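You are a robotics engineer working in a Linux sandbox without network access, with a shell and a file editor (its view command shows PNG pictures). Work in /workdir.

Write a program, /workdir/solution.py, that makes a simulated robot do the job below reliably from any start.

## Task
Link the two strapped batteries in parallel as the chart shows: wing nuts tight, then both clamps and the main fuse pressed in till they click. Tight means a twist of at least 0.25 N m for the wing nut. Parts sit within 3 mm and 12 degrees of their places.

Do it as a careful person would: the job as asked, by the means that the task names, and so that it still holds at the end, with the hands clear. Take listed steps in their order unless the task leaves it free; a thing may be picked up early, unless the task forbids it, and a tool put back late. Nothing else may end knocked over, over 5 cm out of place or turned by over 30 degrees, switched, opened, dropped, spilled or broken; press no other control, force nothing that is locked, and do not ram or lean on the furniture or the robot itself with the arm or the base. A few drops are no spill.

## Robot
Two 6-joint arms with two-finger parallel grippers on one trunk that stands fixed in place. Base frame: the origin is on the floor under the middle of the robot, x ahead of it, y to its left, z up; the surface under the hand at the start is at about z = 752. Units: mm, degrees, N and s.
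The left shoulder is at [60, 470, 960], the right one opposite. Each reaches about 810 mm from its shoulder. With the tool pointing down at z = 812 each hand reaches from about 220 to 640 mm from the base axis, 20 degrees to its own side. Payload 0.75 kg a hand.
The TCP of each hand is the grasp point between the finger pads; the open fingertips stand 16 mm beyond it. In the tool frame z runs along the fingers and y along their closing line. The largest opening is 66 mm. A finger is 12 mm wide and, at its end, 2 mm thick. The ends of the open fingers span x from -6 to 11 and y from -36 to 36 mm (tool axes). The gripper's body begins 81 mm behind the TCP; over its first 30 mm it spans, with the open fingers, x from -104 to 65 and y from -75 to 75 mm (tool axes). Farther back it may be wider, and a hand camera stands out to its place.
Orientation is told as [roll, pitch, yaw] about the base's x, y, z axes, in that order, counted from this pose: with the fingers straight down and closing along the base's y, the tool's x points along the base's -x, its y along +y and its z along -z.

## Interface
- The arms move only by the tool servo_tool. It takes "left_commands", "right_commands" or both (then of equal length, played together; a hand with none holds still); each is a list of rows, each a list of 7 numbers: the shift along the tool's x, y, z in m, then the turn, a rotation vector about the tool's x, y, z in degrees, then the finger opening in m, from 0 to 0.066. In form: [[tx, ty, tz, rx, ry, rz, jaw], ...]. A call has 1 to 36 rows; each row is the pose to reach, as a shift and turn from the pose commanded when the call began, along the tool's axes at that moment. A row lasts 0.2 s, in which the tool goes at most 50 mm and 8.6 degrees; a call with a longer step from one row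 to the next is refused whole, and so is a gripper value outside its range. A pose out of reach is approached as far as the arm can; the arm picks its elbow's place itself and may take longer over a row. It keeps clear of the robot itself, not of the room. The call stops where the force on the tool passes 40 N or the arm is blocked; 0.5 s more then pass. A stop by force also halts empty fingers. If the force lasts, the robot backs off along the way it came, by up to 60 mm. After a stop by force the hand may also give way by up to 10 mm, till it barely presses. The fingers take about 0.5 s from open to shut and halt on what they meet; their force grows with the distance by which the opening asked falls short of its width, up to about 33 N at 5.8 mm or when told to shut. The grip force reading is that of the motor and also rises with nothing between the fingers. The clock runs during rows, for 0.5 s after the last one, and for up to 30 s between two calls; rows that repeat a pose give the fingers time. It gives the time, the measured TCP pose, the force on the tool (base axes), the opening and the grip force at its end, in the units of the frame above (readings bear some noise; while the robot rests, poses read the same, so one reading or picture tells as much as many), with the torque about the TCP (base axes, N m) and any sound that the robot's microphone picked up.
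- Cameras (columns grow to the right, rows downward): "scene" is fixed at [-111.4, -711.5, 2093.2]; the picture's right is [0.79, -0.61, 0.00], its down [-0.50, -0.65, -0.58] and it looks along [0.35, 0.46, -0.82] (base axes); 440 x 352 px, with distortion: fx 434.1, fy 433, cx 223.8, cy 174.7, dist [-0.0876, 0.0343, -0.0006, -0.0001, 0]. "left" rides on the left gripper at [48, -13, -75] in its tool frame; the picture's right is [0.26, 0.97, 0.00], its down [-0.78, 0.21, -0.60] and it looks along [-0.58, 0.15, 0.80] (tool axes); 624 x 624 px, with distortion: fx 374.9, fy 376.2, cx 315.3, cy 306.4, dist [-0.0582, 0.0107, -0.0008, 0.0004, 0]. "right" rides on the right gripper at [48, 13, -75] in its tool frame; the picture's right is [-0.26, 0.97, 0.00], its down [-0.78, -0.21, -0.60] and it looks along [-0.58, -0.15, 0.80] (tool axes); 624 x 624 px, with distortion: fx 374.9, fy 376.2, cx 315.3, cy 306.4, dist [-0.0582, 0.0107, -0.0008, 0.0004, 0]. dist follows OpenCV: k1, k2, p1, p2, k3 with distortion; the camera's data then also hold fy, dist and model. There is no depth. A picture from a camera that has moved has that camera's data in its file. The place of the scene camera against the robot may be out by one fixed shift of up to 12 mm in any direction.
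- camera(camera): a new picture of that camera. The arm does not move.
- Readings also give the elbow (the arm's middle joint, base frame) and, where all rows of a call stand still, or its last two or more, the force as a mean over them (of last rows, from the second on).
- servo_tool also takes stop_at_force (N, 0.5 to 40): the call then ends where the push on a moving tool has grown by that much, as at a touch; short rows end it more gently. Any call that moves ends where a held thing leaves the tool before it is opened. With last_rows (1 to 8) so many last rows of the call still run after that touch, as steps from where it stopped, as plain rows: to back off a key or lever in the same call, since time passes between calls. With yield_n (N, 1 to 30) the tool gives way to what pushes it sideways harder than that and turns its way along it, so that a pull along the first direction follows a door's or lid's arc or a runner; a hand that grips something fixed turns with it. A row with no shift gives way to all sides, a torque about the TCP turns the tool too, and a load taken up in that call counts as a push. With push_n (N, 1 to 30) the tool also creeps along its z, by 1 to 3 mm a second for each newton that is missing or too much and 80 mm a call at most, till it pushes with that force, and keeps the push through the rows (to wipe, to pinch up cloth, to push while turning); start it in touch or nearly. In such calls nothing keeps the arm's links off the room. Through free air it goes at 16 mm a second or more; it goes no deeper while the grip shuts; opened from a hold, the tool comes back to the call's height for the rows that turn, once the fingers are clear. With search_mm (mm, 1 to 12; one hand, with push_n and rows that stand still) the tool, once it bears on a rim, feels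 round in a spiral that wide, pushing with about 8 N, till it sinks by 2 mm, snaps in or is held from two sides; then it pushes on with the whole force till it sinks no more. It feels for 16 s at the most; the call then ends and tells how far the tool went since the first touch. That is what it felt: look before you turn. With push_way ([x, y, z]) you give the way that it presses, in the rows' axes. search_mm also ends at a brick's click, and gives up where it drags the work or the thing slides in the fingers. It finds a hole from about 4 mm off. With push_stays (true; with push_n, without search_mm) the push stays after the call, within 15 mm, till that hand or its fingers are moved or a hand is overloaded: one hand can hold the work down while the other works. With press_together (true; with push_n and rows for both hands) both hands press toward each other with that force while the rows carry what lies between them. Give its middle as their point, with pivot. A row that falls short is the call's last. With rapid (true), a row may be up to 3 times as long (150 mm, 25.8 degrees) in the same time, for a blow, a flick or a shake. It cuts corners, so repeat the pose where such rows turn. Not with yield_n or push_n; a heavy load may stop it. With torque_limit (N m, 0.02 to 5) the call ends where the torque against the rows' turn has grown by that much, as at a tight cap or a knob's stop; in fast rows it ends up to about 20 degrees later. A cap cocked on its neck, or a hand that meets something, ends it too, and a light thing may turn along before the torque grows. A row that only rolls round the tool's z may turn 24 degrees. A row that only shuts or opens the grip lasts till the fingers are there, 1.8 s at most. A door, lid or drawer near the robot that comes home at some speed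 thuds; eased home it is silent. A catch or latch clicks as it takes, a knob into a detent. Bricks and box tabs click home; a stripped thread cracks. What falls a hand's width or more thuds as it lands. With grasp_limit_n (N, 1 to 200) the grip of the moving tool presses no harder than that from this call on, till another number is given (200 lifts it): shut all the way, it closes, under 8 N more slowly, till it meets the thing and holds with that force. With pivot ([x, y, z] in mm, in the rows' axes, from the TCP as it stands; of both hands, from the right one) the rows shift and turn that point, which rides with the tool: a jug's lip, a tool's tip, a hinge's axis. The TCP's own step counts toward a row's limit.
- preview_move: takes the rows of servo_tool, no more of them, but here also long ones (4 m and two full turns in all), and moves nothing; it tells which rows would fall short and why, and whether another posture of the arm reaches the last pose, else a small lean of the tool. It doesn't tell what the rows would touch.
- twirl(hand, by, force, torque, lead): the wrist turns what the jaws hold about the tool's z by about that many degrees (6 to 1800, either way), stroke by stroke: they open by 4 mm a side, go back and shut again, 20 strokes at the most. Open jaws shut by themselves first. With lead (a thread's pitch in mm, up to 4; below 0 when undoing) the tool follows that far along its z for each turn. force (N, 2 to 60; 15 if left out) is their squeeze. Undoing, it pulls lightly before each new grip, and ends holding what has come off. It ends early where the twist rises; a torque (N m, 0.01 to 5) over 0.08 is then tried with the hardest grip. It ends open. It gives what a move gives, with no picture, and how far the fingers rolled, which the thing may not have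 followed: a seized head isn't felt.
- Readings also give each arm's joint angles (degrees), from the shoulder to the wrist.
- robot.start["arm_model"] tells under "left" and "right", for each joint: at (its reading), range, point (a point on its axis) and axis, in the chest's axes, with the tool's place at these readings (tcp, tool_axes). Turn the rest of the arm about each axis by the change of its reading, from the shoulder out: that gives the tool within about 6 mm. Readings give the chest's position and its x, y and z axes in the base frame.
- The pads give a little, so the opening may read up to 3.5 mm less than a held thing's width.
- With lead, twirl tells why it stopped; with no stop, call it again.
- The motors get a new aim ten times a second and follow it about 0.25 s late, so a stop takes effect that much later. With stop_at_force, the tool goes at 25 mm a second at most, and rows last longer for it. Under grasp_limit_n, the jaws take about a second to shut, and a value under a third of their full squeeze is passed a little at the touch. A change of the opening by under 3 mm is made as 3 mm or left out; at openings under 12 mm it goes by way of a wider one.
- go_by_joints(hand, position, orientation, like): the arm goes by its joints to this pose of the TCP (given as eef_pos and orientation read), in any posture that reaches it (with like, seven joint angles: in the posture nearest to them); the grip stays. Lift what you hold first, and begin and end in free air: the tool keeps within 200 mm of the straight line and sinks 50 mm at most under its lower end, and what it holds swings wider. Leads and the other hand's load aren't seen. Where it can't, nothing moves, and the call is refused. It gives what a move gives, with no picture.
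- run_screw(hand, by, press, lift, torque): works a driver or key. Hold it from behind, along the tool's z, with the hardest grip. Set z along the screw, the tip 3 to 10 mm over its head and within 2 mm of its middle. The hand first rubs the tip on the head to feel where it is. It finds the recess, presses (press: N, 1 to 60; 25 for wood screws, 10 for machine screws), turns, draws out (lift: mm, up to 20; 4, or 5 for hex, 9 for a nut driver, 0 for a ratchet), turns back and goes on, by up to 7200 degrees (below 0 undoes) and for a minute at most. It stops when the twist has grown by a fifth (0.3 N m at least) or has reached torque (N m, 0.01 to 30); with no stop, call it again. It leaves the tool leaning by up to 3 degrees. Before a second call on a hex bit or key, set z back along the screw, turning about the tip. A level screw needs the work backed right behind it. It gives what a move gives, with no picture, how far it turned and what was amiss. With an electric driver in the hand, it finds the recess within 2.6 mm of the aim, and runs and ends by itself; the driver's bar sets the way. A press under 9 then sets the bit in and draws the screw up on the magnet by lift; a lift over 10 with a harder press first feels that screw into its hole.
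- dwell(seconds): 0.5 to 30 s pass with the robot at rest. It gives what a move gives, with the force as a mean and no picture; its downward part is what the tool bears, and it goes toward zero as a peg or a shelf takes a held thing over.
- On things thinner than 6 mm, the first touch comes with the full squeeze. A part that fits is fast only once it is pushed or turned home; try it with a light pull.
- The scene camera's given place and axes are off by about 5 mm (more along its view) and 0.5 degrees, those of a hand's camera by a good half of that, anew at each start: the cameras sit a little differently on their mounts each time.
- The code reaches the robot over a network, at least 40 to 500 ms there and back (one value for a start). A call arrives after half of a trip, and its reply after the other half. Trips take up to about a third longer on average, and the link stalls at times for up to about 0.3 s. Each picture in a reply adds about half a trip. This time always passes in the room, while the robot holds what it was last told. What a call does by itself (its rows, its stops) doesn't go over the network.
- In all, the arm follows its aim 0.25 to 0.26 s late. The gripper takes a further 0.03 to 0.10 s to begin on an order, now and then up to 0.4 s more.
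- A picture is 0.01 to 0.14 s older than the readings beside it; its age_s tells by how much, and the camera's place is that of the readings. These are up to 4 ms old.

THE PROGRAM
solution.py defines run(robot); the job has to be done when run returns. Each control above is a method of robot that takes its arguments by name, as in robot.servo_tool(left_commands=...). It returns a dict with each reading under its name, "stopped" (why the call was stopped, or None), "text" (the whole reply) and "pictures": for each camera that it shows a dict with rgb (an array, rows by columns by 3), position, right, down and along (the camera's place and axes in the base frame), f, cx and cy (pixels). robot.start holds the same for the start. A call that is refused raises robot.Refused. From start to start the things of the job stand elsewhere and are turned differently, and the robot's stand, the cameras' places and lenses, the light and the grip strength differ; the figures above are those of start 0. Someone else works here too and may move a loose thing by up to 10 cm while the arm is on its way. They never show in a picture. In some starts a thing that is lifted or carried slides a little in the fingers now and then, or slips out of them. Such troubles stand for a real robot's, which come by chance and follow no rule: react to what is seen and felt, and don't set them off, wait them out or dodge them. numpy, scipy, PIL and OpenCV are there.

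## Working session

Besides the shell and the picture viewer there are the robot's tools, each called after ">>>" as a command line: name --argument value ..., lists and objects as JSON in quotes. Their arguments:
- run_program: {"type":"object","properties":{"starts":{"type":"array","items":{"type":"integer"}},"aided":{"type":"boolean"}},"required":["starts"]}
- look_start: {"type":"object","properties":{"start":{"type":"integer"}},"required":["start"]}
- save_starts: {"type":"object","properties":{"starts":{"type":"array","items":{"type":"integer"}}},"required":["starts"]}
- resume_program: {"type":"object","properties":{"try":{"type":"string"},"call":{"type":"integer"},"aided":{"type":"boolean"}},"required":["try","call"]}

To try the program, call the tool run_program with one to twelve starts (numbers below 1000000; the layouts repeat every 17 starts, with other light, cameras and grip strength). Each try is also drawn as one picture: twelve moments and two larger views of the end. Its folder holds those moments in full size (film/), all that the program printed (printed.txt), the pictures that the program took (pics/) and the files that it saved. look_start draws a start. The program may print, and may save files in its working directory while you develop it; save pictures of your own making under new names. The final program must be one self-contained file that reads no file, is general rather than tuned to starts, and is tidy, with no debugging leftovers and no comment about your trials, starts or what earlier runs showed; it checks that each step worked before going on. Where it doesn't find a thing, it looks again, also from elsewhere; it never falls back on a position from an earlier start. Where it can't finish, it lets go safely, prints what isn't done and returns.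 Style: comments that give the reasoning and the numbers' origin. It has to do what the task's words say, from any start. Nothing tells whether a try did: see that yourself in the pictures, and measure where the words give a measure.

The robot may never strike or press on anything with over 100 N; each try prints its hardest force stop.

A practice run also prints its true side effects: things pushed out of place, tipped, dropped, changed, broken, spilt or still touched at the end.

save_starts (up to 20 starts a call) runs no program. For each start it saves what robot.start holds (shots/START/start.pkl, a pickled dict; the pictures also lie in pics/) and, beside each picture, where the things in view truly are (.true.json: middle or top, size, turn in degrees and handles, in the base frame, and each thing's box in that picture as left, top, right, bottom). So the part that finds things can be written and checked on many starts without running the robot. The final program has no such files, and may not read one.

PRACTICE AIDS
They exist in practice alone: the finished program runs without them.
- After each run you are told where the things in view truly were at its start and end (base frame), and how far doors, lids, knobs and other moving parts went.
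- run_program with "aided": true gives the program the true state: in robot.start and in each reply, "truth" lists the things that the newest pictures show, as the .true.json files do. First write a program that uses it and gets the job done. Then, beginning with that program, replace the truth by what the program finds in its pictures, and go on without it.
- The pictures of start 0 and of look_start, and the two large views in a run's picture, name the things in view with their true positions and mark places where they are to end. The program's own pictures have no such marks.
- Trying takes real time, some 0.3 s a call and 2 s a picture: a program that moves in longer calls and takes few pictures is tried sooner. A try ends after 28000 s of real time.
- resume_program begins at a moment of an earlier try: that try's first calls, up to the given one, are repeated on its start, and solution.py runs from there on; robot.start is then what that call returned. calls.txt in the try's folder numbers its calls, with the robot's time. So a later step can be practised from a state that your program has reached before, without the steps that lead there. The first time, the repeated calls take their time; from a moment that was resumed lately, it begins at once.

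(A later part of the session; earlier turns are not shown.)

```bash
cd /workdir; cat src/p3_models.py src/p4_calib.py
```

```text
# ------------------------------------------------------------------ the things' shapes (mm)
# Sizes were measured from calibrated close-up pictures of the parts.

# The battery pair's frame: between the four studs, level with the washers' tops; the + end is at -x.
STUD_X, POST_X, TERMINAL_Y = 135.0, 75.0, 100.0
STUD_HEIGHT, POST_HEIGHT = 13.0, 17.0
TABLE_BELOW_WASHERS = 182.0


def plus_sign(long, half):
    arm = np.array([(long, -half), (long, half), (half, half)])
    return np.concatenate([arm @ turn(Z * -90 * k)[:2, :2] for k in range(4)])


def battery_shape():
    shape = Shape(4.0)
    plus = plus_sign(13.8, 3.3)
    for y in (TERMINAL_Y, -TERMINAL_Y):
        for end in (1, -1):
            stud, post = np.array([end * STUD_X, y, 0]), np.array([end * POST_X, y, 0])
            shape.rim(stud, Z, 10.72, YELLOW, wall=0, step=2.5)
            shape.cone(stud, stud + Z * 11.8, 4.04, 4.04, UNYELLOW, step=2.5)
            shape.cone(post, post + Z * 16, 7.9, 7.9, HIDDEN).rim(post + Z * 16, Z, 7.9, LIGHT, LIGHT, step=2.5)
        shape.mark(rectangle(-141, -64.5, y - 15.2, y + 15.2, -0.25), RED, [0, 2])
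        shape.mark(rectangle(-149.9, -55.5, y - 6, y + 6, -0.25), RED, [1, 3])
        shape.mark(np.c_[plus + [-STUD_X, y + 55], np.full(12, -1.7)], RED, step=3)
        shape.mark(rectangle(STUD_X - 3.45, STUD_X + 3.45, y + 41.1, y + 68.9, -1.7), LIGHT, step=3)
        shape.mark(rectangle(-12.5, 13.1, y - 70, y + 70, 11), BLUE, [1, 3], step=8)
    return shape


FINGER_TIP_Z = 16.0
FINGER_TIP_X = (0.0, 10.0)


def finger_shape(opening):
    """Both fingers in the tool's frame. Their inner faces lean, so that the tips meet first."""
    shape = Shape()
    far, near = (np.array([x, 0, FINGER_TIP_Z]) for x in FINGER_TIP_X)
    far_root, near_root = far + [-14.7, 4.0, -40], near + [8.0, 18.1, -40]
    wedge = np.array([far, near, far + 2.6 * (far_root - far), near + 1.5 * (near_root - near),
                      near + [9.2, 5.6, -56], far + [-38, 45, -104], near + [9, 45, -104], near + [9, 10, -104]])
    bulge = box((0, near[0] + 12), (6, 42), (-40, -85))
    for mirror in ([1, 1, 1], [1, -1, 1]):
        def put(points):
            return (points + Y * opening / 2) * mirror
        for a, b, out in ((far, near, Z), (far, far_root, -X - Y), (near + 0.3 * Y, near_root, X + Y)):
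            shape.line(put(a + 0.05 * (b - a)), put(b - 0.05 * (b - a)), out * mirror, DARK, step=2.0)
        shape.block(put(wedge), HIDDEN, HIDDEN).block(put(bulge), HIDDEN, HIDDEN)
    return shape


# A ring lug: under the ring's middle, with x toward the cable.
LUG_PLATE, SLEEVE_AXIS, SLEEVE_RADIUS, SLEEVE_X = 1.8, 5.8, 6.45, (24.3, 52.3)


def lug_shape(kind):
    start, end = (np.array([x, 0, SLEEVE_AXIS]) for x in SLEEVE_X)
    shape = Shape(2.0).rim(Z * LUG_PLATE, Z, 10.6, ANY, ANY, arc=(42, 318))
    shape.rim(Z * LUG_PLATE, Z, 4.65, ANY, ANY, wall=-1, step=1.5)
    shape.mark(rectangle(9, 19, -6.8, 6.8, LUG_PLATE), ANY, [0, 2])
    shape.cone(start - 5.3 * X, start, 6.0, 6.0, ANY).cone(start, end, SLEEVE_RADIUS, SLEEVE_RADIUS, kind)
    return shape.rim(start, -X, SLEEVE_RADIUS, kind, kind, step=1.5).rim(end, X, SLEEVE_RADIUS, kind, HIDDEN, step=1.5)


# A wing nut: under its hole, with x along the wings.
HUB_RADIUS, HUB_HEIGHT, WING_TIP, WING_TOP, WING_HALF = 8.5, 11.2, 18.9, 22.9, 1.9


def nut_shape():
    top = Z * HUB_HEIGHT
    shape = Shape(1.5).cone(0 * Z, top, HUB_RADIUS, HUB_RADIUS, ANY).rim(top, Z, HUB_RADIUS, ANY, ANY)
    shape.rim(top, Z, 4.43, DARK, DARK, wall=-1, step=1.0).rim(0 * Z, -Z, HUB_RADIUS, ANY, HIDDEN)
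    wing = ((5.3, HUB_HEIGHT), (12.0, WING_TOP), (WING_TIP, WING_TOP), (18.65, 11.55), (7.0, 1.3))
    for end in (1, -1):
        shape.block([(end * x, y, z) for x, z in wing for y in (-WING_HALF, WING_HALF)], ANY, ANY,
                    keep=lambda points: (points[:, 2] > HUB_HEIGHT + 0.4) | (abs(points[:, 0]) > HUB_RADIUS))
    return shape


# A push-on clamp: under its cap, with x toward the cable.
CAP_RADIUS, CAP_HEIGHT = 15.4, 24.0


def clamp_shape(kind):
    shoulder_z = Z * (CAP_HEIGHT - 2.3)
    shape = Shape(2.5).cone(0 * Z, shoulder_z, CAP_RADIUS, CAP_RADIUS, kind)
    shape.rim(shoulder_z, Z, CAP_RADIUS, kind, HIDDEN).rim(0 * Z, -Z, CAP_RADIUS, kind, HIDDEN)
    shape.cone((12, 0, 8.7), (44, 0, 8.7), 7.05, 7.05, HIDDEN).cone((18, 0, 8.7), (44, 0, 8.7), 7.05, 7.05, kind)
    sign = plus_sign(6.4, 1.53) if kind == RED else rectangle(-6.4, 6.4, -1.53, 1.53, 0)[:, :2]
    return shape.mark(np.c_[sign, np.full(len(sign), CAP_HEIGHT)], LIGHT, step=1.5)


# The fuse: its middle, with x along it.
FUSE_RADIUS, FUSE_HALF, LABEL_HALF = 11.1, 29.0, 17.85


def fuse_shape():
    shape = Shape(2.5).cone(-X * LABEL_HALF, X * LABEL_HALF, 10.6, 10.6, YELLOW)
    for end in (X, -X):
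        shape.cone(end * LABEL_HALF, end * FUSE_HALF, FUSE_RADIUS, FUSE_RADIUS, ANY)
        shape.rim(end * FUSE_HALF, end, FUSE_RADIUS, ANY, ANY).band(end * LABEL_HALF, end, 10.7, YELLOW)
    return shape


# The fuse holder: the middle of its box's top, with y along the fuse and the feed cable toward -x.
HOLDER_HEIGHT, CLIP_FLOOR, CLIP_TOP, CLIP_Y = 22.0, 3.0, 19.5, (18.25, 29.45)


def holder_shape():
    shape = Shape(2.0).block(box((-29.7, 29.7), (-50.1, 50.1), (-HOLDER_HEIGHT - 1, 0)), DARK, HIDDEN, step=5)
    for end in (1, -1):
        ys = end * np.array(CLIP_Y)
        shape.rim((21, end * 42.5, 1.7), Z, 3.9, LIGHT, wall=0, step=1.5)
        for side in (1, -1):
            leaf = ((11.65, 0), (13.7, 0), (14.1, CLIP_TOP), (12.5, CLIP_TOP))
            shape.block([(side * x, y, z) for x, z in leaf for y in ys], RED, HIDDEN,
                        keep=lambda points: (abs(points[:, 0]) > 13) | (points[:, 2] > 10))
        shape.block(box((-7.15, 7.15), (end * 30.6, end * 32.7), (0, 16)), RED, HIDDEN)
        shape.block(box((-11.65, 11.65), ys, (0, CLIP_FLOOR)), HIDDEN, HIDDEN)
    return shape


def circle(radius, height, angles=range(0, 360, 30)):
    return [radius * way(angle) + Z * height for angle in angles]


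# What the search needs to know of a part: its colour, points of it that show this colour, points
# beside it that don't, its pose when it lies on the level z = 0, and the turn that leaves it alike.
Part = namedtuple("Part", "name shape colour inside outside rest period")

BATTERIES = battery_shape()
BATTERY_BODY = Shape().block(box((-165, 165), (-186, 186), (-TABLE_BELOW_WASHERS, -4)), HIDDEN, HIDDEN)
NUT = Part("wing nut", nut_shape(), DARK, [(0, 0, 10)], circle(23, 5, range(0, 360, 10)), pose(), 180)
FUSE = Part("fuse", fuse_shape(), YELLOW, [(0, 0, 0), (12, 0, 0), (-12, 0, 0)],
            [(26, 0, 4), (-26, 0, 4)], pose(Z * FUSE_RADIUS), 180)
HOLDER = Part("fuse holder", holder_shape(), DARK, [(0, 42, 0), (0, -42, 0), (-20, 0, 0)],
              [(0, 68, -HOLDER_HEIGHT), (0, -68, -HOLDER_HEIGHT)], pose(Z * HOLDER_HEIGHT), 180)
LUGS = {kind: Part(name + " lug", lug_shape(kind), kind, [(x, 0, SLEEVE_AXIS) for x in (30, 42, 54, 66)],
                   circle(7.5, LUG_PLATE) + [(14, 0, LUG_PLATE)], pose(Z * 0.6), 360)
        for name, kind in (("red", RED), ("black", DARK))}
CLAMPS = {kind: Part(name + " clamp", clamp_shape(kind), kind, circle(11, 20, range(0, 360, 60)) + [(35, 0, 8.7)],
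                     circle(30, 10, range(60, 301, 30)), pose(), 360)
          for name, kind in (("red", RED), ("black", DARK))}


# ------------------------------------------------------------------ calibration
# The motors read each joint with a fixed error (degrees at the wrist), and each hand camera sits a
# few mm off its given place. A Kalman filter learns both, with the batteries' pose, from every
# picture that shows the batteries or the fingers.

ARM_NOISE = spread(0.5, 0.5, 0.5, 0.12, 0.12, 0.12)     # what fixed errors leave unexplained


def camera_pose(picture):
    axes = np.array([picture["right"], picture["down"], picture["along"]]).T
    return pose(picture["position"], Rotation.from_matrix(axes).as_matrix())


class Calibration:
    JOINTS = {"left": slice(0, 6), "right": slice(12, 18)}
    MOUNT = {"left": slice(6, 12), "right": slice(18, 24)}
    BANK = slice(24, 28)                                # x, y, z and yaw of the battery pair

    def __init__(self, mounts):
        self.given_mounts = mounts
        # The task puts the batteries' tray at about z = 752; their washers are 170 mm higher.
        self.state = np.r_[np.zeros(24), 450.0, 0.0, 922.0, 0.0]
        arm = [0.6, 0.7, 0.9, 2.5, 2.5, 2.5, 2.5, 2.5, 2.5, 0.35, 0.35, 0.35]
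        self.covariance = spread(*arm, *arm, 150, 150, 2, 5)

    def true_tool(self, hand, read, joints, state=None):
        errors = (self.state if state is None else state)[self.JOINTS[hand]]
        return forward(hand, joints + errors) @ inv(forward(hand, joints)) @ read

    def read_tool(self, hand, tool, like):
        """What the motors read when the tool truly has this pose."""
        joints = backward(hand, tool, like)
        return forward(hand, joints - self.state[self.JOINTS[hand]]) @ inv(forward(hand, joints)) @ tool

    def mount(self, hand, state=None):
        return nudged(self.given_mounts[hand], (self.state if state is None else state)[self.MOUNT[hand]])

    def bank(self, state=None):
        x, y, z, yaw = (self.state if state is None else state)[self.BANK]
        return upright((x, y, z), yaw)

    def _slope(self, model, state):
        frame = model(state)
        steps = 1e-3 * np.eye(len(state))
        return frame, np.array([change_to(frame, model(state + step)) for step in steps]).T / 1e-3

    def expect(self, model):
        """The pose that model(state) gives, with its covariance."""
        frame, slope = self._slope(model, self.state)
        return frame, slope @ self.covariance @ slope.T

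    def learn(self, model, match, noise):
        """Takes in a measured pose, unless it lies far outside what is known (6 sigma)."""
        weight = match.information @ inv(np.eye(6) + noise @ match.information)
        known, state = inv(self.covariance), self.state
        for _ in range(3):
            frame, slope = self._slope(model, state)
            total = known + slope.T @ weight @ slope
            miss = change_to(frame, match.pose)
            step = np.linalg.solve(total, slope.T @ weight @ miss + known @ (self.state - state))
            state, miss = state + step, miss - slope @ step
        surprise = miss @ weight @ miss + (state - self.state) @ known @ (state - self.state)
        if surprise < 36:
            self.state, self.covariance = state, inv(total)
        return surprise < 36


class View(Picture):
    """A hand camera's picture, placed in the base frame by the calibration."""

    def __init__(self, data, calibration, hand, joints, opening):
        super().__init__(data)
        self.calibration, self.hand = calibration, hand
        self.read = camera_pose(data) @ inv(calibration.given_mounts[hand])
        self.joints = backward(hand, self.read, joints)
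        self.fingers = finger_shape(opening)
        self._place()

    def _camera(self, state=None):
        return (self.calibration.true_tool(self.hand, self.read, self.joints, state)
                @ self.calibration.mount(self.hand, state))

    def _place(self):
        self.tool = self.calibration.true_tool(self.hand, self.read, self.joints)
        self.camera = self._camera()
        self.screens[:1] = [(self.fingers, inv(self.calibration.mount(self.hand)), 1.0)]

    def learn_fingers(self):
        """Measures the camera's seat on the fingers' outline; that needs a light ground behind them."""
        def model(state):
            return inv(self.calibration.mount(self.hand, state))
        guess, covariance = self.calibration.expect(model)
        noise = spread(0.2, 0.2, 0.3, 0.5, 0.5, 0.5)
        screens, self.screens = self.screens, []
        found = self.match(self.fingers, [guess], covariance + noise)
        self.screens = screens
        learnt = found.share > 0.5 and self.calibration.learn(model, found, noise)
        self._place()
        return learnt

    def _bank_model(self, state):
        return inv(self._camera(state)) @ self.calibration.bank(state)

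    def bank_match(self):
        guess, covariance = self.calibration.expect(self._bank_model)
        return self.match(BATTERIES, [guess], covariance + 4 * carried(ARM_NOISE, guess[:3, 3]))

    def learn_bank(self, found=None):
        found = found or self.bank_match()
        learnt = (found.share > 0.65 and found.count > 20 and self.calibration.learn(
            self._bank_model, found, carried(ARM_NOISE, found.pose[:3, 3])))
        self._place()
        return learnt

    def find(self, shape, guesses, covariance, keep=3):
        """Fits a shape near guesses in the base frame; the match's pose is in the base frame too."""
        back = inv(self.camera)
        found = self.match(shape, [back @ guess for guess in guesses], in_axes(covariance, back[:3, :3]), keep)
        return found._replace(pose=self.camera @ found.pose,
                              information=in_axes(found.information, self.camera[:3, :3]))

    def on_level(self, pixels, height):
        """Where the rays through these pixels meet a level plane."""
        rays = self.rays(pixels) @ self.camera[:3, :3].T
        return self.camera[:3, 3] + rays * (height - self.camera[2, 3]) / np.minimum(rays[:, 2:], -1e-3)

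    def mask(self, colour, width=0):
        """The pixels of a colour, judged by hue or against their neighbours, not by the light's strength."""
        r, g, b = cv2.GaussianBlur(self.rgb.astype(np.float32), (0, 0), 1.0).transpose(2, 0, 1)
        if colour == RED:
            return (r > 1.55 * g + 8) & (g - b < 0.25 * (r - b))
        if colour == YELLOW:
            return (g > 1.4 * b + 8) & (r > 0.95 * g) & (r < 1.6 * g)
        window = np.ones((int(width) | 1,) * 2, np.uint8)
        if colour == LIGHT:
            return g > 1.4 * cv2.morphologyEx(g, cv2.MORPH_OPEN, window) + 8
        return g < 0.6 * cv2.morphologyEx(g, cv2.MORPH_CLOSE, window)

    def first_bank_match(self):
        """Finds the batteries anywhere in the picture. A brass washer on a red plate is a + stud of
        either battery; the right choice explains the more edges."""
        red, yellow = self.mask(RED), self.mask(YELLOW)
        count, _, stats, centres = cv2.connectedComponentsWithStats(yellow.astype(np.uint8))
        back, bank = inv(self.camera), self.calibration.bank()
        best = Match(back @ bank, np.zeros((6, 6)), 0.0, 0.0)
        for (left, top, width, height, area), centre in zip(stats[1:], centres[1:]):
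            around = np.s_[max(0, top - 8):top + height + 8, max(0, left - 8):left + width + 8]
            if area < 40 or red[around].mean() < 0.15:
                continue
            washer = self.on_level(centre, bank[2, 3])[0]
            ray = unit(at(back, washer))
            # Before calibration the camera may lean by 4 degrees, which misjudges the washer's distance.
            doubt = spread(1.5, 1.5, 1.5, 3.5, 3.5, 3.5)
            doubt[:3, :3] += 12.0 ** 2 * np.outer(ray, ray)
            for y in (TERMINAL_Y, -TERMINAL_Y):
                guess = back @ shifted(bank, washer - at(bank, (-STUD_X, y, 0)))
                found = self.match(BATTERIES, [guess], carried(doubt, guess[:3, 3] - at(back, washer)), 4)
                found = self.refine(BATTERIES, found.pose, found.pose, spread(9, 9, 9, 3, 3, 3), 6)
                if found.share * found.count > best.share * best.count:
                    best = found
        return best

    def scan(self, part, level, wanted):
        """Fits of a part that lies on a level, anywhere that wanted(points) allows; the best first."""
        back, step = inv(self.camera), 2
        scale = self.focal[0] / max(self.camera[2, 3] - level, 120)          # px per mm, roughly
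        mask = self.mask(part.colour, 75 * scale)
        rows, columns = np.nonzero(mask[::step, ::step])
        if not len(rows):
            return []
        anchor = at(part.rest, part.inside[0])
        seeds = self.on_level(step * np.c_[columns, rows], level + anchor[2])
        seeds = seeds[np.unique(np.rint(seeds / 2.5), axis=0, return_index=True)[1]]
        seeds = seeds[wanted(seeds) & self.shows(at(back, seeds), 10)]

        def coloured(points):
            u, v = np.moveaxis(np.clip(np.rint(self.pixels(at(back, points))), 0, self.size - 1).astype(int), -1, 0)
            return mask[v, u].sum(-1)

        def wrong_colours(frame, shifts):
            return (len(part.inside) - coloured(at(frame, part.inside) + shifts)
                    + coloured(at(frame, part.outside) + shifts))

        # The outline changes little within 100 mm, so each such tile shares one.
        tiles, tries = np.floor(seeds[:, :2] / 100), []
        for tile in np.unique(tiles, axis=0):
            places = seeds[(tiles == tile).all(1)]
            middle = places[norm(places - places.mean(0), axis=1).argmin()]
            shifts = (places - middle)[:, None]
            for yaw in range(0, part.period, 12):
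                frame = upright(middle - turn(Z * yaw) @ anchor, yaw) @ part.rest
                wrong = wrong_colours(frame, shifts)
                likely = np.flatnonzero(wrong < 5)
                _, points, _, normals, kinds = self.outline(part.shape, back @ frame) if len(likely) else [[]] * 5
                if len(points) > 15:
                    some = np.linspace(0, len(points) - 1, 60).astype(int)
                    pixels = self.pixels(at(back, at(frame, points[some]) + shifts[likely]))
                    merits = self.merit(pixels, normals[some], kinds[some], max(1.5, round(scale))) - 0.15 * wrong[likely]
                    tries += [(merits[k], shifted(frame, shifts[likely[k], 0])) for k in np.argsort(-merits)[:6]]
        spots = []                       # the ten likeliest, each with up to four different turns
        for _, frame in sorted(tries, key=lambda one: -one[0]):
            spot = next((spot for spot in spots if norm(frame[:3, 3] - spot[0][:3, 3]) < 14), None)
            if spot is None:
                spots += [[frame]] * (len(spots) < 10)
            elif len(spot) < 4 and all(norm(change_to(frame, other) / [4, 4, 4, 20, 20, 20]) > 1 for other in spot):
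                spot.append(frame)
        fits = [self.find(part.shape, spot, spread(2, 2, 2.5, 2, 2, 7), 1) for spot in spots]
        fits = [fit._replace(share=fit.share - 0.1 * wrong_colours(fit.pose, 0)) for fit in fits if fit.count > 30]
        return sorted(fits, key=lambda fit: -fit.share)
```

```bash
cd /workdir; cat src/p5_motion.py src/p6_job.py
```

```text
# ------------------------------------------------------------------ moving the arms

class Trouble(Exception):
    """A step didn't work out."""


def read_pose(reply, hand):
    rotation = Rotation.from_euler("xyz", reply[hand + "_orientation"], degrees=True).as_matrix()
    return pose(reply[hand + "_eef_pos"], rotation @ DOWN)


def between(start, end, fraction):
    return nudged(start, fraction * change_to(start, end))


def interpolated(start, end, shift, spin):
    """Poses from after start up to end, in equal steps of at most shift mm and spin degrees."""
    change = change_to(start, end)
    count = int(np.ceil(max(1, norm(change[:3]) / shift, norm(change[3:]) / spin) - 1e-6))
    return [between(start, end, k / count) for k in range(1, count + 1)]


# The joints are springs with dry friction. Each comes to rest short of its command by its dead band
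# and sags under the weight beyond it; both were fitted to the readings of small free moves (degrees).
DEAD_BAND = np.array([0.38, 0.68, 0.34, 0.12, 0.06, 0.3])
FINGERTIP = np.array([5.0, 0.0, FINGER_TIP_Z])


def sag(joints):
    q = np.radians(joints)
    upper, lower = _about_y(q[1]), _about_y(q[1] + q[2])
    hand = 0.085 * (lower @ _about_z(q[3]) @ _about_y(q[4]))[:, 2]
    fore = 0.45 * lower[0, 2] + hand[0]
    roll = np.cross(lower[:, 2], hand)[2]
    pitch = np.cross(lower @ _about_z(q[3]) @ Y, hand)[2]
    return np.array([0, -1.65 * (0.002 * (upper @ UPPER_ARM)[0] + fore), -1.6 * fore, 10 * roll, 10 * pitch, 0])


def dead_band(step):
    """After a fast step the arm's swing carries the first joint over more than half of its dead band."""
    return DEAD_BAND * np.r_[1 - 0.3 * min(abs(step[0]), 2), np.ones(5)]


def by_wrist(hand, tool, joints, point, place):
    """The pose that brings a point of the tool to a place with the two shoulder joints at rest.
    They have the widest dead bands, so small or quick moves are best made without them."""
    level = tool[:3, 1]

    def miss(q):
        moved = forward(hand, np.r_[joints[:2], q])
        return np.r_[at(moved, point) - place, 100 * moved[:3, 0] @ level]
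    joints = backward(hand, tool, joints)
    q = joints[2:].copy()
    for _ in range(5):
        now = miss(q)
        slope = np.array([miss(q + step) - now for step in 0.01 * np.eye(4)]).T / 0.01
        q -= np.linalg.solve(slope.T @ slope + 1e-3 * np.eye(4), slope.T @ now)
    return forward(hand, np.r_[joints[:2], q])


# One row: the pose that is wanted (true), the pose that is commanded for it, and the opening.
Row = namedtuple("Row", "aim command jaw")


class Rig:
    """The robot with its latest readings and its calibration."""

    def __init__(self, robot):
        self.robot = robot
        self.reply = robot.start
        self.calibration = Calibration({
            hand: inv(read_pose(robot.start, hand)) @ camera_pose(robot.start["pictures"][hand]) for hand in HANDS})
        self.left, self.right = Arm(self, "left"), Arm(self, "right")

    def call(self, name, **arguments):
        try:
            self.reply = getattr(self.robot, name)(**arguments)
        except self.robot.Refused as refusal:
            raise Trouble(f"the robot refused a move: {refusal}") from refusal
        return self.reply

    def play(self, paths, free=True, **options):
        """Sends {arm: rows} in calls of up to 36 rows. Gives why it stopped, or None.
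        A free move touches nothing, so that its miss tells where the command really is."""
        length = max(len(rows) for rows in paths.values())
        paths = {arm: rows + rows[-1:] * (length - len(rows)) for arm, rows in paths.items()}
        for first in range(0, length, 36):
            parts = {arm: rows[first:first + 36] for arm, rows in paths.items()}
            before = {arm: arm.solve(arm.read) for arm in paths}
            commands = {arm.hand + "_commands": [arm.numbers(row) for row in rows] for arm, rows in parts.items()}
            stopped = self.call("servo_tool", **commands, **options)["stopped"]
            for arm, rows in parts.items():
                arm.aim, arm.commanded, arm.jaw = rows[-1]
                if stopped or f"{arm.hand} hand out of reach" in self.reply["text"]:
                    arm.lose_track()
                elif free:
                    arm.keep_track(before[arm], rows)
            if stopped:
                return stopped
        return None


class Arm:
    """One arm. Poses are true ones (calibrated), apart from read and commanded, which are the motors'."""

    def __init__(self, rig, hand):
        self.rig, self.hand, self.side = rig, hand, SIDE[hand]
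        self.jaw = min(self.opening, 66.0)
        self.lose_track()
        self.commanded[:3, :3] = DOWN           # the arms begin with the fingers told to point straight down

    @property
    def read(self):
        return read_pose(self.rig.reply, self.hand)

    @property
    def joints(self):
        return np.delete(np.array(self.rig.reply[self.hand + "_joint angles"], float), 2)

    @property
    def opening(self):
        return self.rig.reply[self.hand + "_gripper_width"]

    @property
    def force(self):
        return np.array(self.rig.reply[self.hand + "_contact_force"], float)

    @property
    def torque(self):
        return np.array(self.rig.reply[self.hand + "_ft_torque"], float)

    @property
    def tool(self):
        return self.rig.calibration.true_tool(self.hand, self.read, self.joints)

    def solve(self, tool):
        return backward(self.hand, tool, self.joints)

    def look(self):
        # The soft arm swings on after a move, and a picture is older than the pose that comes with it.
        self.rig.call("dwell", seconds=0.5)
        picture = self.rig.robot.camera(camera=self.hand)["pictures"][self.hand]
        return View(picture, self.rig.calibration, self.hand, self.joints, self.opening)

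    def numbers(self, row):
        step = inv(self.commanded) @ row.command
        return [float(v) for v in (*step[:3, 3] / 1000, *turn_of(step[:3, :3]), np.clip(row.jaw, 0, 66) / 1000)]

    def rest(self, command, like):
        """Where the joints would come to rest under a command, if they had no friction."""
        joints = backward(self.hand, command, like)
        return joints - sag(joints)

    def lose_track(self):
        """Rows count from the commanded pose, which no reading gives; after a stop it has to be guessed."""
        joints = self.solve(self.read)
        self.aim, self.commanded, self.doubt = self.tool, forward(self.hand, joints + sag(joints)), 1.0

    def keep_track(self, joints, rows):
        """Corrects the guess of the commanded pose by how far the joints ended from where they should."""
        for row in rows:
            rest = self.rest(row.command, joints)
            band = dead_band(rest - joints)
            joints = np.clip(joints, rest - band, rest + band)
        miss = np.clip(joints - backward(self.hand, self.read, joints), -3 * self.doubt, 3 * self.doubt)
        command = backward(self.hand, self.commanded, joints)
        self.commanded = (forward(self.hand, command - self.doubt * miss) @ inv(forward(self.hand, command))
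                          @ self.commanded)
        self.doubt = max(0.4, 0.75 * self.doubt)

    def rows(self, targets, jaw=None, speed=36.0, spin=7.5):
        """Rows from the present aim through these poses, of about speed mm and spin degrees each, led by
        the joints' sag and friction."""
        rows, last = [], Row(self.aim, self.commanded, self.jaw)
        jaw = last.jaw if jaw is None else jaw
        joints = self.solve(self.read)
        lead = np.clip((self.rest(last.command, joints) - joints) / DEAD_BAND, -1, 1)
        for target in targets:
            for aim in interpolated(last.aim, target, speed, spin):
                step = backward(self.hand, self.rig.calibration.read_tool(self.hand, aim, joints), joints) - joints
                # A step of under 0.1 degrees is lost in the scatter of the friction: the lead changes gradually.
                joints, lead = joints + step, np.clip(lead + step / 0.05, -1, 1)
                command = forward(self.hand, joints + sag(joints) + lead * dead_band(step))
                rows += [Row(aim, part, jaw) for part in interpolated(last.command, command, 49.0, 8.4)]
                last = rows[-1]
        return rows

    def go(self, *targets, jaw=None, speed=36.0, spin=7.5, **options):
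        return self.rig.play({self: self.rows(targets, jaw, speed, spin)}, **options)

    def settle(self, target, point=FINGERTIP, tolerance=0.7, tries=3):
        """Corrects what is left of the miss of a point of the tool after a free move to the target."""
        place = at(target, point)
        for _ in range(tries):
            miss = norm(place - at(self.tool, point))
            if miss < tolerance:
                break
            self.go(target if miss > 3.5 else by_wrist(self.hand, self.tool, self.joints, point, place))
        self.aim = shifted(self.tool, place - at(self.tool, point))

    def grip(self, jaw, **options):
        return self.rig.play({self: [Row(self.aim, self.commanded, jaw)]}, free=False, **options)


# ------------------------------------------------------------------ finding and picking

# The corners of the gripper's body (tool frame): the rail, the block opposite the camera, the camera,
# the fingers' roots and the wrist. The points halfway between them stand for its edges.
BODY = np.concatenate([box((-17, 17), (-75, 75), (-75, -98)), box((-105,), (-22, 22), (-98,)),
                       box((-115,), (-22, 22), (-120, -150)), box((55,), (-25, 25), (-73,)),
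                       box((65,), (-25, 25), (-83, -110)), box((-28, 28), (-45, 45), (-50,)),
                       box((-35, 35), (-35, 35), (-200,))])
BODY = np.unique((BODY[:, None] + BODY).reshape(-1, 3) / 2, axis=0)

# Boxes to keep the body off (batteries' frame): the table, the batteries, their ridge, the chart, the posts.
OBSTACLES = np.array([[(-900, -900, -400), (900, 900, -TABLE_BELOW_WASHERS)], [(-165, -186, -400), (165, 186, -2)],
                      [(-40, -186, -400), (40, 186, 11)], [(225, -215, -400), (600, 215, 300)]]
                     + [[(x - 8, y - 8, -400), (x + 8, y + 8, POST_HEIGHT)]
                        for x in (POST_X, -POST_X) for y in (TERMINAL_Y, -TERMINAL_Y)], float)

EASY_STRETCH = 580.0        # beyond it the robot's own solver trails the rows
TRAVEL_HEIGHT = 85.0        # of the TCP over the washers; a link that hangs from it clears the posts


class Bench:
    """The two arms at the table: calibration, searching and picking."""

    def __init__(self, robot):
        self.rig = Rig(robot)
        self.left, self.right = self.rig.left, self.rig.right
        self.fitted = []                 # (shape, pose in the batteries' frame) of what sits on them

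    @property
    def bank(self):
        return self.rig.calibration.bank()

    @property
    def table(self):
        return self.bank[2, 3] - TABLE_BELOW_WASHERS

    def look(self, arm):
        view = arm.look()
        view.screens += [(shape, inv(view.camera) @ self.bank @ frame, margin)
                         for shape, frame, margin in [(BATTERY_BODY, pose(), 0.0)] + self.fitted]
        return view

    # -------------------------------------------------------------- getting about

    def within_reach(self, arm, tool):
        """The pose, drawn in toward the shoulder as far as an easy stretch needs."""
        wrist = at(tool, -Z * WRIST_TO_TCP) - shoulder(arm.hand)
        excess = norm(wrist[:2]) - np.sqrt(EASY_STRETCH ** 2 - wrist[2] ** 2)
        return shifted(tool, -way(heading(wrist)) * max(excess, 0))

    def raised(self, arm, tool):
        return self.within_reach(arm, shifted(tool, Z * max(self.bank[2, 3] + TRAVEL_HEIGHT - tool[2, 3], 0)))

    def gap(self, tool):
        """How far the gripper's body stays from the fixed things."""
        points = at(inv(self.bank) @ tool, BODY)[:, None]
        beyond = np.maximum(OBSTACLES[:, 0] - points, points - OBSTACLES[:, 1])
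        return (norm(np.maximum(beyond, 0), axis=-1) + np.minimum(beyond.max(-1), 0)).min()

    def travel(self, arm, target, jaw=None, speed=36.0):
        """Goes straight to a pose if the way is open, else up, across and down."""
        way_there = interpolated(arm.aim, target, 15, 8)
        tips = at(inv(self.bank), [at(tool, FINGERTIP) for tool in way_there])
        low = (abs(tips[:, :2]) < OBSTACLES[1, 1, :2] + 40).all(1) & (tips[:, 2] < TRAVEL_HEIGHT - 25)
        if low.any() or min(self.gap(tool) for tool in way_there) < 15:
            self.move(arm, self.raised(arm, arm.aim), self.raised(arm, target), target, jaw=jaw, speed=speed)
        else:
            self.move(arm, target, jaw=jaw, speed=speed)

    def move(self, arm, *targets, **options):
        stopped = arm.go(*targets, **options)
        if stopped:
            raise Trouble(f"the {arm.hand} arm was stopped: {stopped}")

    def park_pose(self, arm):
        return aimed(np.array([330, 430 * arm.side, 1070.0]))

    def park(self, arm):
        self.travel(arm, self.park_pose(arm))

    def strain(self, arm, tool):
        """How awkward a pose is: 1 is about the most that still works well."""
        joints = backward(arm.hand, tool)
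        # A wrist that is nearly straight rolls wildly for a small turn; one bent backward has passed that.
        bend = joints[4] if abs(joints[3]) < 60 else abs(joints[4])
        excess = np.array([(stretch(arm.hand, tool) - 555) / 35, (35 - bend) / 20, (bend - 105) / 15,
                           (abs(joints[5]) - 130) / 35, (25 - self.gap(tool)) / 20])
        return (np.maximum(excess, 0) ** 4).sum()

    # -------------------------------------------------------------- calibration

    def calibrate(self):
        arms = self.left, self.right
        self.rig.play({arm: arm.rows([self.park_pose(arm)], jaw=66) for arm in arms})
        for arm in arms:
            for shift in (0 * X, 90 * X, 90 * Y * arm.side, 160 * X - 80 * Z):
                self.move(arm, shifted(self.park_pose(arm), shift))
                if arm.look().learn_fingers():
                    break
        for arm in arms:
            self.first_sight(arm)
            side, learnt = arm.side, 0
            # Widely different turns of the hand tell the joints' errors apart.
            for place, yaw, tilt, lean in (((-150, 110, 130), -70, 0, 0), ((-170, 90, 90), 50, 15, 0),
                                           ((0, 130, 90), -10, 27, -14), ((-160, 100, 70), -15, 5, 0)):
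                tool = aimed(at(self.bank, np.array(place) * [1, side, 1]), yaw * side, tilt, lean * side)
                self.move(arm, self.within_reach(arm, tool))
                view = arm.look()
                learnt += view.learn_bank(view.bank_match()) or view.learn_bank(view.first_bank_match())
            note("calibrated", arm.hand, learnt, self.rig.calibration.state[Calibration.JOINTS[arm.hand]], self.rig.calibration.state[Calibration.MOUNT[arm.hand]], self.bank[:3, 3])
            if learnt < 2:
                raise Trouble(f"the {arm.hand} camera could not be calibrated")
            self.move(arm, self.park_pose(arm))

    def first_sight(self, arm):
        """Looks for the batteries from places along the table's front."""
        for shift in (70, 0, 140, -50):
            self.move(arm, self.within_reach(arm, aimed(np.array([285, self.bank[1, 3] + shift * arm.side, 1115]),
                                                        -20 * arm.side, 12)))
            view = arm.look()
            found = view.first_bank_match()
            note("first", found.share, found.count)
            if found.count > 200 and view.learn_bank(found):
                return
        raise Trouble("the batteries were not found")

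    # -------------------------------------------------------------- searching

    def on_table(self, arm, points):
        """Which points lie on this arm's part of the table, off the batteries."""
        local = at(inv(self.bank), points)
        return ((abs(local[:, :2]) > OBSTACLES[1, 1, :2]).any(1) & (local[:, 1] * arm.side > -60)
                & (norm(points[:, :2] - shoulder(arm.hand)[:2], axis=1) < 760) & (points[:, 0] > 150))

    def viewpoints(self, arm):
        """The open fingers hide two wedges of each picture, so the places overlap."""
        middle = (self.bank[1, 3] + (186 + 660) * arm.side) / 2
        for x, aside, z, tilt in ((340, -50, 1040, -15), (400, -130, 1030, -15), (340, 40, 1040, -15),
                                  (520, -20, 1000, 0), (520, -110, 1000, 0), (270, -130, 1030, -20)):
            yield self.within_reach(arm, aimed(np.array([x, middle + aside * arm.side, z]), 0, tilt))

    def sightings(self, arm, part, level, suits=lambda found: True):
        """Poses at which the part seems to lie on the table, looking from one place after another."""
        for viewpoint in self.viewpoints(arm):
            self.travel(arm, viewpoint, jaw=66)
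            fits = self.look(arm).scan(part, level, lambda points: self.on_table(arm, points))
            note("scan", part.name, [(round(fit.share, 2), fit.pose[:2, 3].round()) for fit in fits[:4]])
            yield from (levelled(fit.pose) for fit in fits if fit.share > 0.42 and suits(fit.pose))

    def find_again(self, arm, part, found):
        """The part's pose from close by. It may have been moved by 100 mm since it was seen."""
        view = self.look(arm)
        anchor = at(found, part.inside[0])
        for radius in (15, 130):
            fits = view.scan(part, found[2, 3] - part.rest[2, 3], lambda points: norm(points - anchor, axis=1) < radius)
            note("again", part.name, radius, [(round(fit.share, 2), change_to(found, fit.pose).round(1)) for fit in fits[:2]])
            for fit in fits:
                turned = wrap(heading(fit.pose[:3, 0]) - heading(found[:3, 0]), part.period)
                if fit.share > 0.45 and abs(turned) <= 90:
                    return upright(fit.pose[:3, 3], heading(found[:3, 0]) + turned)
        return None

    def close_in(self, arm, part, found, choose, jaw):
        """Brings the open hand 60 mm over a part that lies level. Gives the part's pose and the hold."""
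        for attempt in range(3):
            hold = choose(found)
            self.travel(arm, self.within_reach(arm, shifted(found @ hold, Z * 60)), jaw)
            seen = self.find_again(arm, part, found)
            if seen is None or norm(change_to(found, seen)) < 20:
                return seen, hold
            found = seen
        return None, None

    def take(self, arm, part, found, hold, width):
        """Comes down on a part, shuts the fingers and lifts it. Gives its pose in the tool, or None."""
        self.move(arm, shifted(found @ hold, Z * 22), speed=15)
        fit = self.look(arm).find(part.shape, [found], spread(1.5, 1.5, 1.5, 0.7, 0.7, 2.5))
        note("take", fit.share, fit.count, change_to(found, fit.pose))
        if fit.share < 0.4:
            return None
        grasp = fit.pose @ hold
        self.move(arm, shifted(grasp, Z * 12), grasp, speed=7)
        arm.settle(grasp, tolerance=1.2)
        held = inv(arm.tool) @ fit.pose
        note("at grasp", change_to(grasp, arm.tool), arm.joints, arm.force)
        arm.grip(0)
        note("opening", arm.opening)
        if width[0] < arm.opening < width[1] and not arm.go(shifted(arm.aim, Z * 24), speed=8):
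            held = self.in_hand(arm, part, self.look(arm), held * 1)
            if held is not None:
                return held
        self.let_go(arm, grasp)
        return None

    def in_hand(self, arm, part, view, held, doubt=1.5):
        """Measures a held part's pose in the tool anew; it may have slid. None if it isn't there."""
        for size in (doubt, 3 * doubt):
            covariance = in_axes(spread(*size * np.array([1, 1, 1, 1.5, 3, 1.5])), view.tool[:3, :3])
            fit = view.find(part.shape, [view.tool @ held], covariance)
            note("held", round(fit.share, 2), int(fit.count), change_to(held, inv(view.tool) @ fit.pose), arm.opening)
            if fit.share > 0.5 and arm.opening > 5:
                view.screens.append((part.shape, inv(view.camera) @ fit.pose, 1.0))
                return inv(view.tool) @ fit.pose
        return None

    def let_go(self, arm, where, extra=14.0):
        """Opens the fingers at a pose and rises from it."""
        arm.go(where, speed=10, free=False)
        arm.grip(min(arm.opening + extra, 66))
        arm.go(self.within_reach(arm, shifted(arm.aim, Z * 45)), speed=15)

    def near(self, view, point):
        """The batteries' pose as it shows about a point of them. Measured in the same picture as a held
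        part, it is free of what the calibration leaves over."""
        bank = self.bank
        fit = view.find(BATTERIES, [bank], carried(spread(1.2, 1.2, 1.2, 0.3, 0.3, 0.4), bank[:3, 3] - at(bank, point)))
        note("near", round(fit.share, 2), int(fit.count), at(fit.pose, point) - at(bank, point))
        return fit.pose if fit.share > 0.5 and fit.count > 12 else bank
```

```bash
cd /workdir; cat src/p7_links.py dev/lib.py dev/harness.py dev/use.sh dev/o.sh dev/show.py dev/e25.py
```

```text
# ------------------------------------------------------------------ the links
# A link is stiff: its rings lie as far apart as the studs, and each lug points 28 degrees off the line
# between them. No arm reaches both batteries' far studs, so each arm fits the ring on its own side.

LUG_SPLAY = 28.0
LINK_SWING = -8.6           # the free ring comes down 30 mm beside its stud, short of the post
LUG_GRIP = np.array([25.0, 0.0, SLEEVE_AXIS])           # close to the ring, which then levers little
PAD = np.array([4.0, 0.0, 12.0])


def stud(arm, end):
    """A stud on this arm's side, in the batteries' frame; end is -1 for + (near) and 1 for - (far)."""
    return np.array([end * STUD_X, arm.side * TERMINAL_Y, 0.0])


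class Links(Bench):
    def lug_hold(self, arm, found, goal):
        """The hold on a lug that suits both where it lies and where it goes."""
        def hold(tilt, lean):
            # The pad's lower corner stays 1 mm over the ground; the more tilt, the higher the pad's middle.
            tool = aimed(LUG_GRIP, 0, tilt, lean, PAD)
            lowest = at(tool, box(FINGER_TIP_X, (-9, 9), (FINGER_TIP_Z,)))[:, 2].min()
            return shifted(tool, Z * (0.3 - lowest))
        options = [(tilt, lean) for tilt in range(10, 53, 3) for lean in (0, -5, 5, -10, 10)]
        return hold(*min(options, key=lambda option: (
            self.strain(arm, found @ hold(*option)) + self.strain(arm, shifted(goal, Z * 12) @ hold(*option))
            + (option[1] / 15) ** 2 + (option[0] / 100) ** 2)))

    def fit_link(self, colour, first, second, end):
        lug = LUGS[colour]
        chord = heading(self.bank[:3, 1] * second.side)
        goal = upright(at(self.bank, stud(first, end)), chord + LINK_SWING + LUG_SPLAY)
        self.first_ring(first, lug, goal, stud(first, end))
        self.park(first)
        self.second_ring(second, lug, goal, chord, stud(second, end))
        self.park(second)

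    def first_ring(self, arm, lug, goal, place):
        def points_right_way(found):
            return angle_between(found[:3, 0], goal[:3, 0]) < 85
        for found in self.sightings(arm, lug, self.table, points_right_way):
            found, hold = self.close_in(arm, lug, found, lambda found: self.lug_hold(arm, found, goal), 30)
            held = None if found is None else self.take(arm, lug, found, hold, (7, 15))
            if held is not None:
                break
        else:
            raise Trouble(f"the {lug.name} was not picked up")
        self.travel(arm, self.within_reach(arm, shifted(goal, Z * 60) @ inv(held)), speed=25)
        self.thread_ring(arm, lug, held, goal, place)

    def second_ring(self, arm, lug, first, chord, place):
        goal = upright(at(self.bank, place), chord + 180 - LUG_SPLAY)
        found = turned_about(goal, first[:3, 3], Z * LINK_SWING)
        hold = self.lug_hold(arm, found, goal)
        self.travel(arm, self.within_reach(arm, shifted(found @ hold, Z * 50)), 30)
        guesses = [turned_about(found, first[:3, 3], Z * swing) for swing in (-6, -3, 0, 3, 6)]
        fit = self.look(arm).find(lug.shape, guesses, spread(4, 3, 2, 3, 3, 4))
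        note("second", fit.share, fit.count, change_to(found, fit.pose))
        held = self.take(arm, lug, levelled(fit.pose), hold, (7, 15))
        self.thread_ring(arm, lug, held, goal, place)

    def thread_ring(self, arm, lug, held, goal, place):
        """Lowers a held ring over a stud. The hole has 0.6 mm of play, about what the arm can aim for, so
        the ring is rubbed round on the stud's top under a light press until the camera sees it sink."""
        def tool(height, aside=0 * Z):
            return pose(target + Z * height + aside, goal[:3, :3]) @ inv(held)
        target = goal[:3, 3]
        self.move(arm, tool(STUD_HEIGHT + 9), speed=12)
        for attempt in range(8):
            view = self.look(arm)
            held = self.in_hand(arm, lug, view, held)
            if held is None:
                raise Trouble(f"the {lug.name} slipped out")
            target = at(self.near(view, place), place)
            off = at(view.tool @ held, 0 * Z) - target
            note("ring", off, turn_of(view.tool[:3, :3] @ held[:3, :3] @ goal[:3, :3].T), arm.joints, stretch(arm.hand, arm.tool))
            if off[2] < STUD_HEIGHT - 1.5 and norm(off[:2]) < 2.5:
                break
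            self.move(arm, tool(STUD_HEIGHT + 4), speed=6)
            arm.settle(tool(STUD_HEIGHT + 4), held[:3, 3])
            rubs = [tool(STUD_HEIGHT - 3.5, way(angle) * (1.5 + 0.3 * attempt)) for angle in range(0, 361, 60)]
            arm.go(tool(STUD_HEIGHT - 2.5), *rubs, tool(STUD_HEIGHT - 4), speed=4, free=False)
        else:
            raise Trouble(f"the {lug.name} would not go over its stud")
        self.let_go(arm, tool(1.0))
import sys,pickle,glob,json,os
sys.path.insert(0,'/workdir/dev')
for _f in sorted(glob.glob('/workdir/src/p[0-9]*.py'),key=lambda f:int(os.path.basename(f)[1:].split('_')[0])): exec(compile(open(_f).read(),_f,'exec'))
from mont import mont
np.set_printoptions(linewidth=200,suppress=True,precision=2)
CAM=dict(f=374.9,fy=376.2,cx=315.3,cy=306.4,dist=[-0.0582,0.0107,-0.0008,0.0004,0])
def mkpic(bgr): return Picture({**CAM,'rgb':bgr[...,::-1]})
def draw(pic,items,centre=None,half=80,scale=3,gamma=.75):
    im=(255*(pic.rgb[...,::-1]/255.)**gamma).astype(np.uint8)
    if centre is None: c=np.array([312,312]);half=312
    else: c=np.round(centre).astype(int)
    o=c-half;M=np.array([[scale,0,-o[0]*scale],[0,scale,-o[1]*scale]],float);n=int(2*half*scale)
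    im=cv2.warpAffine(im,M,(n,n),flags=cv2.INTER_CUBIC if scale>1 else cv2.INTER_AREA)
    for sh,fr in items:
        _,_,px,nm,kd=pic.outline(sh,fr)
        if not len(px): continue
        off,w=pic.edges(px,nm,kd,2)
        for p,a,b in zip(px,off,w): cv2.circle(im,tuple(np.round((p-o)*scale*16).astype(int)),16 if scale>1.5 else 8,(0,255,0) if abs(a)<1 and b>.2 else (255,0,255),-1,cv2.LINE_AA,4)
    return cv2.rotate(im,cv2.ROTATE_180)
def fit_geometry(build,g0,views,prior,reaches=(8,5,3,2,2),gs=None,verbose=True):
    """views: list of [pic, frame(shape->cam)]; prior: per-view 6 sigmas; fits dict g and frames"""
    keys=list(g0);g=np.array([g0[k] for k in keys],float);G0=g.copy();F0=[v[1].copy() for v in views];n=len(g)
    gs=np.array([(gs or {}).get(k,5.) for k in keys])
    for reach in reaches:
        sh=build(dict(zip(keys,g)));alt=[]
        for k in range(n):
            for e in(1e-3,-1e-3):
                s2=build(dict(zip(keys,g+e*np.eye(n)[k])))
                if len(s2.samples(np.ones(3)*99)[0])==len(sh.samples(np.ones(3)*99)[0]): break
            alt.append((s2,e))
        rows=[]
        for pic,fr in views:
            idx,P,px,nm,kd=pic.outline(sh,fr)
            if len(idx)==0: rows.append((np.zeros((0,n)),np.zeros((0,6)),np.zeros(0),np.zeros(0)));continue
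            off,w=pic.edges(px,nm,kd,reach);eye=inv(fr)[:3,3]
            Jg=np.array([((pic.pixels(at(fr,s2.samples(eye)[0][idx]))-px)*nm).sum(1)/e for s2,e in alt]).T.reshape(len(idx),n);Jg[abs(Jg)>50]=0
            Jv=np.array([((pic.pixels(at(nudged(fr,1e-3*d),P))-px)*nm).sum(1)/1e-3 for d in np.eye(6)]).T
            rows.append((Jg,Jv,off,w))
        dx=np.zeros(n+6*len(views))
        for it in range(6):
            H=np.zeros((len(dx),)*2);b=np.zeros(len(dx));H[:n,:n]=np.diag(gs**-2.);b[:n]=(G0-g)/gs**2;rs=[]
            for i,(Jg,Jv,off,w) in enumerate(rows):
                ix=np.r_[:n,n+6*i:n+6*i+6];J=np.c_[Jg,Jv];r=off-J@dx[ix];ww=w/(1+(r/(reach/4 if it else reach))**2)/.7**2;rs+=list(r[w>.3])
                H[np.ix_(ix,ix)]+=J.T@(J*ww[:,None]);b[ix]+=J.T@(ww*off)
                W=prior(i,views[i][1]) if callable(prior) else np.diag(np.array(prior,float)**-2)
                H[np.ix_(ix[n:],ix[n:])]+=W;b[ix[n:]]+=W@change_to(views[i][1],F0[i])
            dx=np.linalg.solve(H,b)
        g+=dx[:n]
        for i,v in enumerate(views): v[1]=nudged(v[1],dx[n+6*i:n+6*i+6])
    sd=np.sqrt(np.diag(inv(H)))[:n]
    if verbose: print('med|r|',np.median(np.abs(rs)).round(2),' '.join(f'{k}={a:.2f}({s:.2f})' for k,a,s in zip(keys,g,sd)))
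    return dict(zip(keys,g))
def loadlog(run):
    """list of dict(k,hand,bgr,read,data,tool,mount)"""
    from base0 import rpy
    L=pickle.load(open(run+'/log.pkl','rb'));V=[]
    for k,(n,a,r) in enumerate(L):
        if 'left_eef_pos' in r: last=r
        for h in HANDS:
            if h in r.get('pictures',{}):
                c=r['pictures'][h];tool=pose(last[h+'_eef_pos'],rpy(*last[h+'_orientation']))
                cam=pose(c['position'],Rotation.from_matrix(np.array([c['right'],c['down'],c['along']]).T).as_matrix())
                V.append(dict(k=k,hand=h,file=f'{run}/im_{k:03d}_{h}.png',read=last,data=c,tool=tool,cam=cam,mount=inv(tool)@cam,jaw=last[h+'_gripper_width'],truth=r.get('truth')))
    return V
def note(*a): print(*[np.round(x,2) if isinstance(x,(float,np.floating)) else x for x in a])
np.set_printoptions(legacy='1.25')
Job=[globals()[n] for n in('Job','Nuts','Links','Bench') if n in globals()][0]
import builtins,time,traceback,copyreg,io
from lib import *
import lib
class Proxy:
    def __init__(s,robot,n):
        s.strict=False;s._r=robot;s.n=n;s.start=robot.start;s.Refused=robot.Refused;s.log=[];s.job=None;s.truth=robot.start.get('truth');s.rec('start',None,robot.start)
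    def rec(s,name,args,rep):
        r={k:v for k,v in rep.items() if k!='pictures'}
        r['pictures']={c:{k:v for k,v in p.items() if k!='rgb'} for c,p in rep.get('pictures',{}).items()}
        for c,p in rep.get('pictures',{}).items(): cv2.imwrite(f'im_{s.n:03d}_{c}.png',p['rgb'][...,::-1])
        s.log.append((s.n,name,args,r));s.truth=rep.get('truth') or s.truth
        with open('log2.pkl','ab') as f: pickle.dump(s.log[-1],f)
    def save(s):
        if s.job is None: return
        class Pk(pickle.Pickler):
            def persistent_id(p,o):
                if o is s: return 'robot'
                if isinstance(o,Picture) or (isinstance(o,np.ndarray) and o.size>50000): return 'none'
        with open('states.pkl','ab') as f:
            b=io.BytesIO();Pk(b).dump(s.job);pickle.dump((s.n,b.getvalue()),f)
    def __getattr__(s,name):
        def f(**a):
            s.save()
            try: rep=getattr(s._r,name)(**a)
            except s.Refused as e: print('REFUSED',name,e);raise
            s.n+=1;s.rec(name,a,rep)
            extra=[l for l in rep['text'].split('\n') if not l.startswith(('left_','right_','time','chest','left joints','right joints','taken','stops so far'))]
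            if extra: print('  <',name,' | '.join(extra))
            if s.strict and name=='servo_tool' and (rep.get('stopped') and not ('stop_at_force' in a or 'torque_limit' in a or 'search_mm' in a) or 'out of reach' in rep['text']): raise RuntimeError('strict')
            return rep
        return f
    def things(s,name): return [t for t in s.truth if t['name']==name]
def records(path):
    with open(path,'rb') as f:
        while True:
            try: yield pickle.load(f)
            except EOFError: return
def loadstate(run,call,robot=None):
    class Up(pickle.Unpickler):
        def persistent_load(p,i): return robot if i=='robot' else None
    return Up(io.BytesIO([b for n,b in records(run+'/states.pkl') if n==call][-1])).load()
def launch(robot,main,run=None,call=0):
    out=open('out.txt','w');P=builtins.print;t0=time.time()
    r=Proxy(robot,call)
    def pr(*a,**k): P(f'[{r.n} t{r.job.rig.reply["time"] if r.job else 0:.0f}]',*a,file=out,flush=True)
    builtins.print=pr
    try:
        r.job=loadstate('/workdir/runs/'+run,call,r) if run else Job(r)
        r.job.__class__=Job
        main(r.job,r)
    except Exception: P(traceback.format_exc(),file=out,flush=True);P('EXCEPTION')
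    finally: r.save();pr('real',round(time.time()-t0));builtins.print=P
def views(run,calls=None):
    """rebuild Views of a run from its saved states"""
    run=sorted(glob.glob(f'/workdir/runs/{run}*'))[0];St=dict(records(run+'/states.pkl'))
    class Up(pickle.Unpickler):
        def persistent_load(p,i): return None
    for n,name,a,r in records(run+'/log2.pkl'):
        if name=='camera' and a['camera']!='scene' and (calls is None or n in calls):
            job=Up(io.BytesIO(St[n-1])).load();h=a['camera'];arm=getattr(job.rig,h)
            v=View({**r['pictures'][h],'rgb':cv2.imread(f'{run}/im_{n:03d}_{h}.png')[...,::-1]},job.rig.calibration,h,arm.joints,arm.opening)
            v.n=n;v.job=job;v.truth=r.get('truth');v.opening=arm.opening;yield v
#!/bin/bash
# use.sh EXP [RUN CALL]
R=None; [ -n "$2" ] && R="'$(basename $(ls -d /workdir/runs/$2*))'"
cat > /workdir/solution.py <<F
import sys; sys.path.insert(0,'/workdir/dev')
from harness import *
$(cat /workdir/dev/$1.py)
def run(robot): launch(robot,main,$R,${3:-0})
F
#!/bin/bash
R=$(ls -d /workdir/runs/${1}*|tail -1); echo $R; cut -c1-${2:-230} $R/out.txt | awk '{$1=$1};1' | grep -v '^File\|^\^\|^~' | head -${3:-70}
# show.py RUN [calls...] [-c u,v,half] [-s scale] [-n cols]
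import sys,glob,cv2,numpy as np; sys.path.insert(0,'/workdir/dev')
from mont import mont
a=sys.argv[1:];o={}
while len(a)>2 and a[-2] in('-c','-s','-n'): o[a[-2]]=a[-1];a=a[:-2]
run=sorted(glob.glob('/workdir/runs/*'))[-1] if a[0]=='last' else glob.glob(f'/workdir/runs/{a[0]}*')[0]
F=sorted(glob.glob(run+'/im_*.png'),key=lambda f:int(f.split('im_')[1].split('_')[0]))
num=lambda f:int(f.split('im_')[1].split('_')[0])
if a[1:]:
    S=set()
    for x in a[1:]: S|=set(range(int(x.split('-')[0]),int(x.split('-')[-1])+1))
    F=[f for f in F if num(f) in S]
ims=[]
for f in F:
    im=cv2.imread(f);im=(255*(im/255.)**.75).astype(np.uint8)
    if 'scene' not in f:
        im=cv2.rotate(im,cv2.ROTATE_180)
        if '-c' in o: u,v,h=map(int,o['-c'].split(','));im=im[max(0,v-h):v+h,max(0,u-h):u+h]
    ims.append(im)
mont(ims,int(o.get('-n',min(4,len(ims)))),'/workdir/view/a.png',float(o.get('-s',.6)),[f.split('im_')[1][:-4] for f in F])
def main(job,r):
    job.calibrate();print('== red')
    job.fit_link(RED,job.right,job.left,-1);print('== black')
    job.fit_link(DARK,job.left,job.right,1);print('== done')
```

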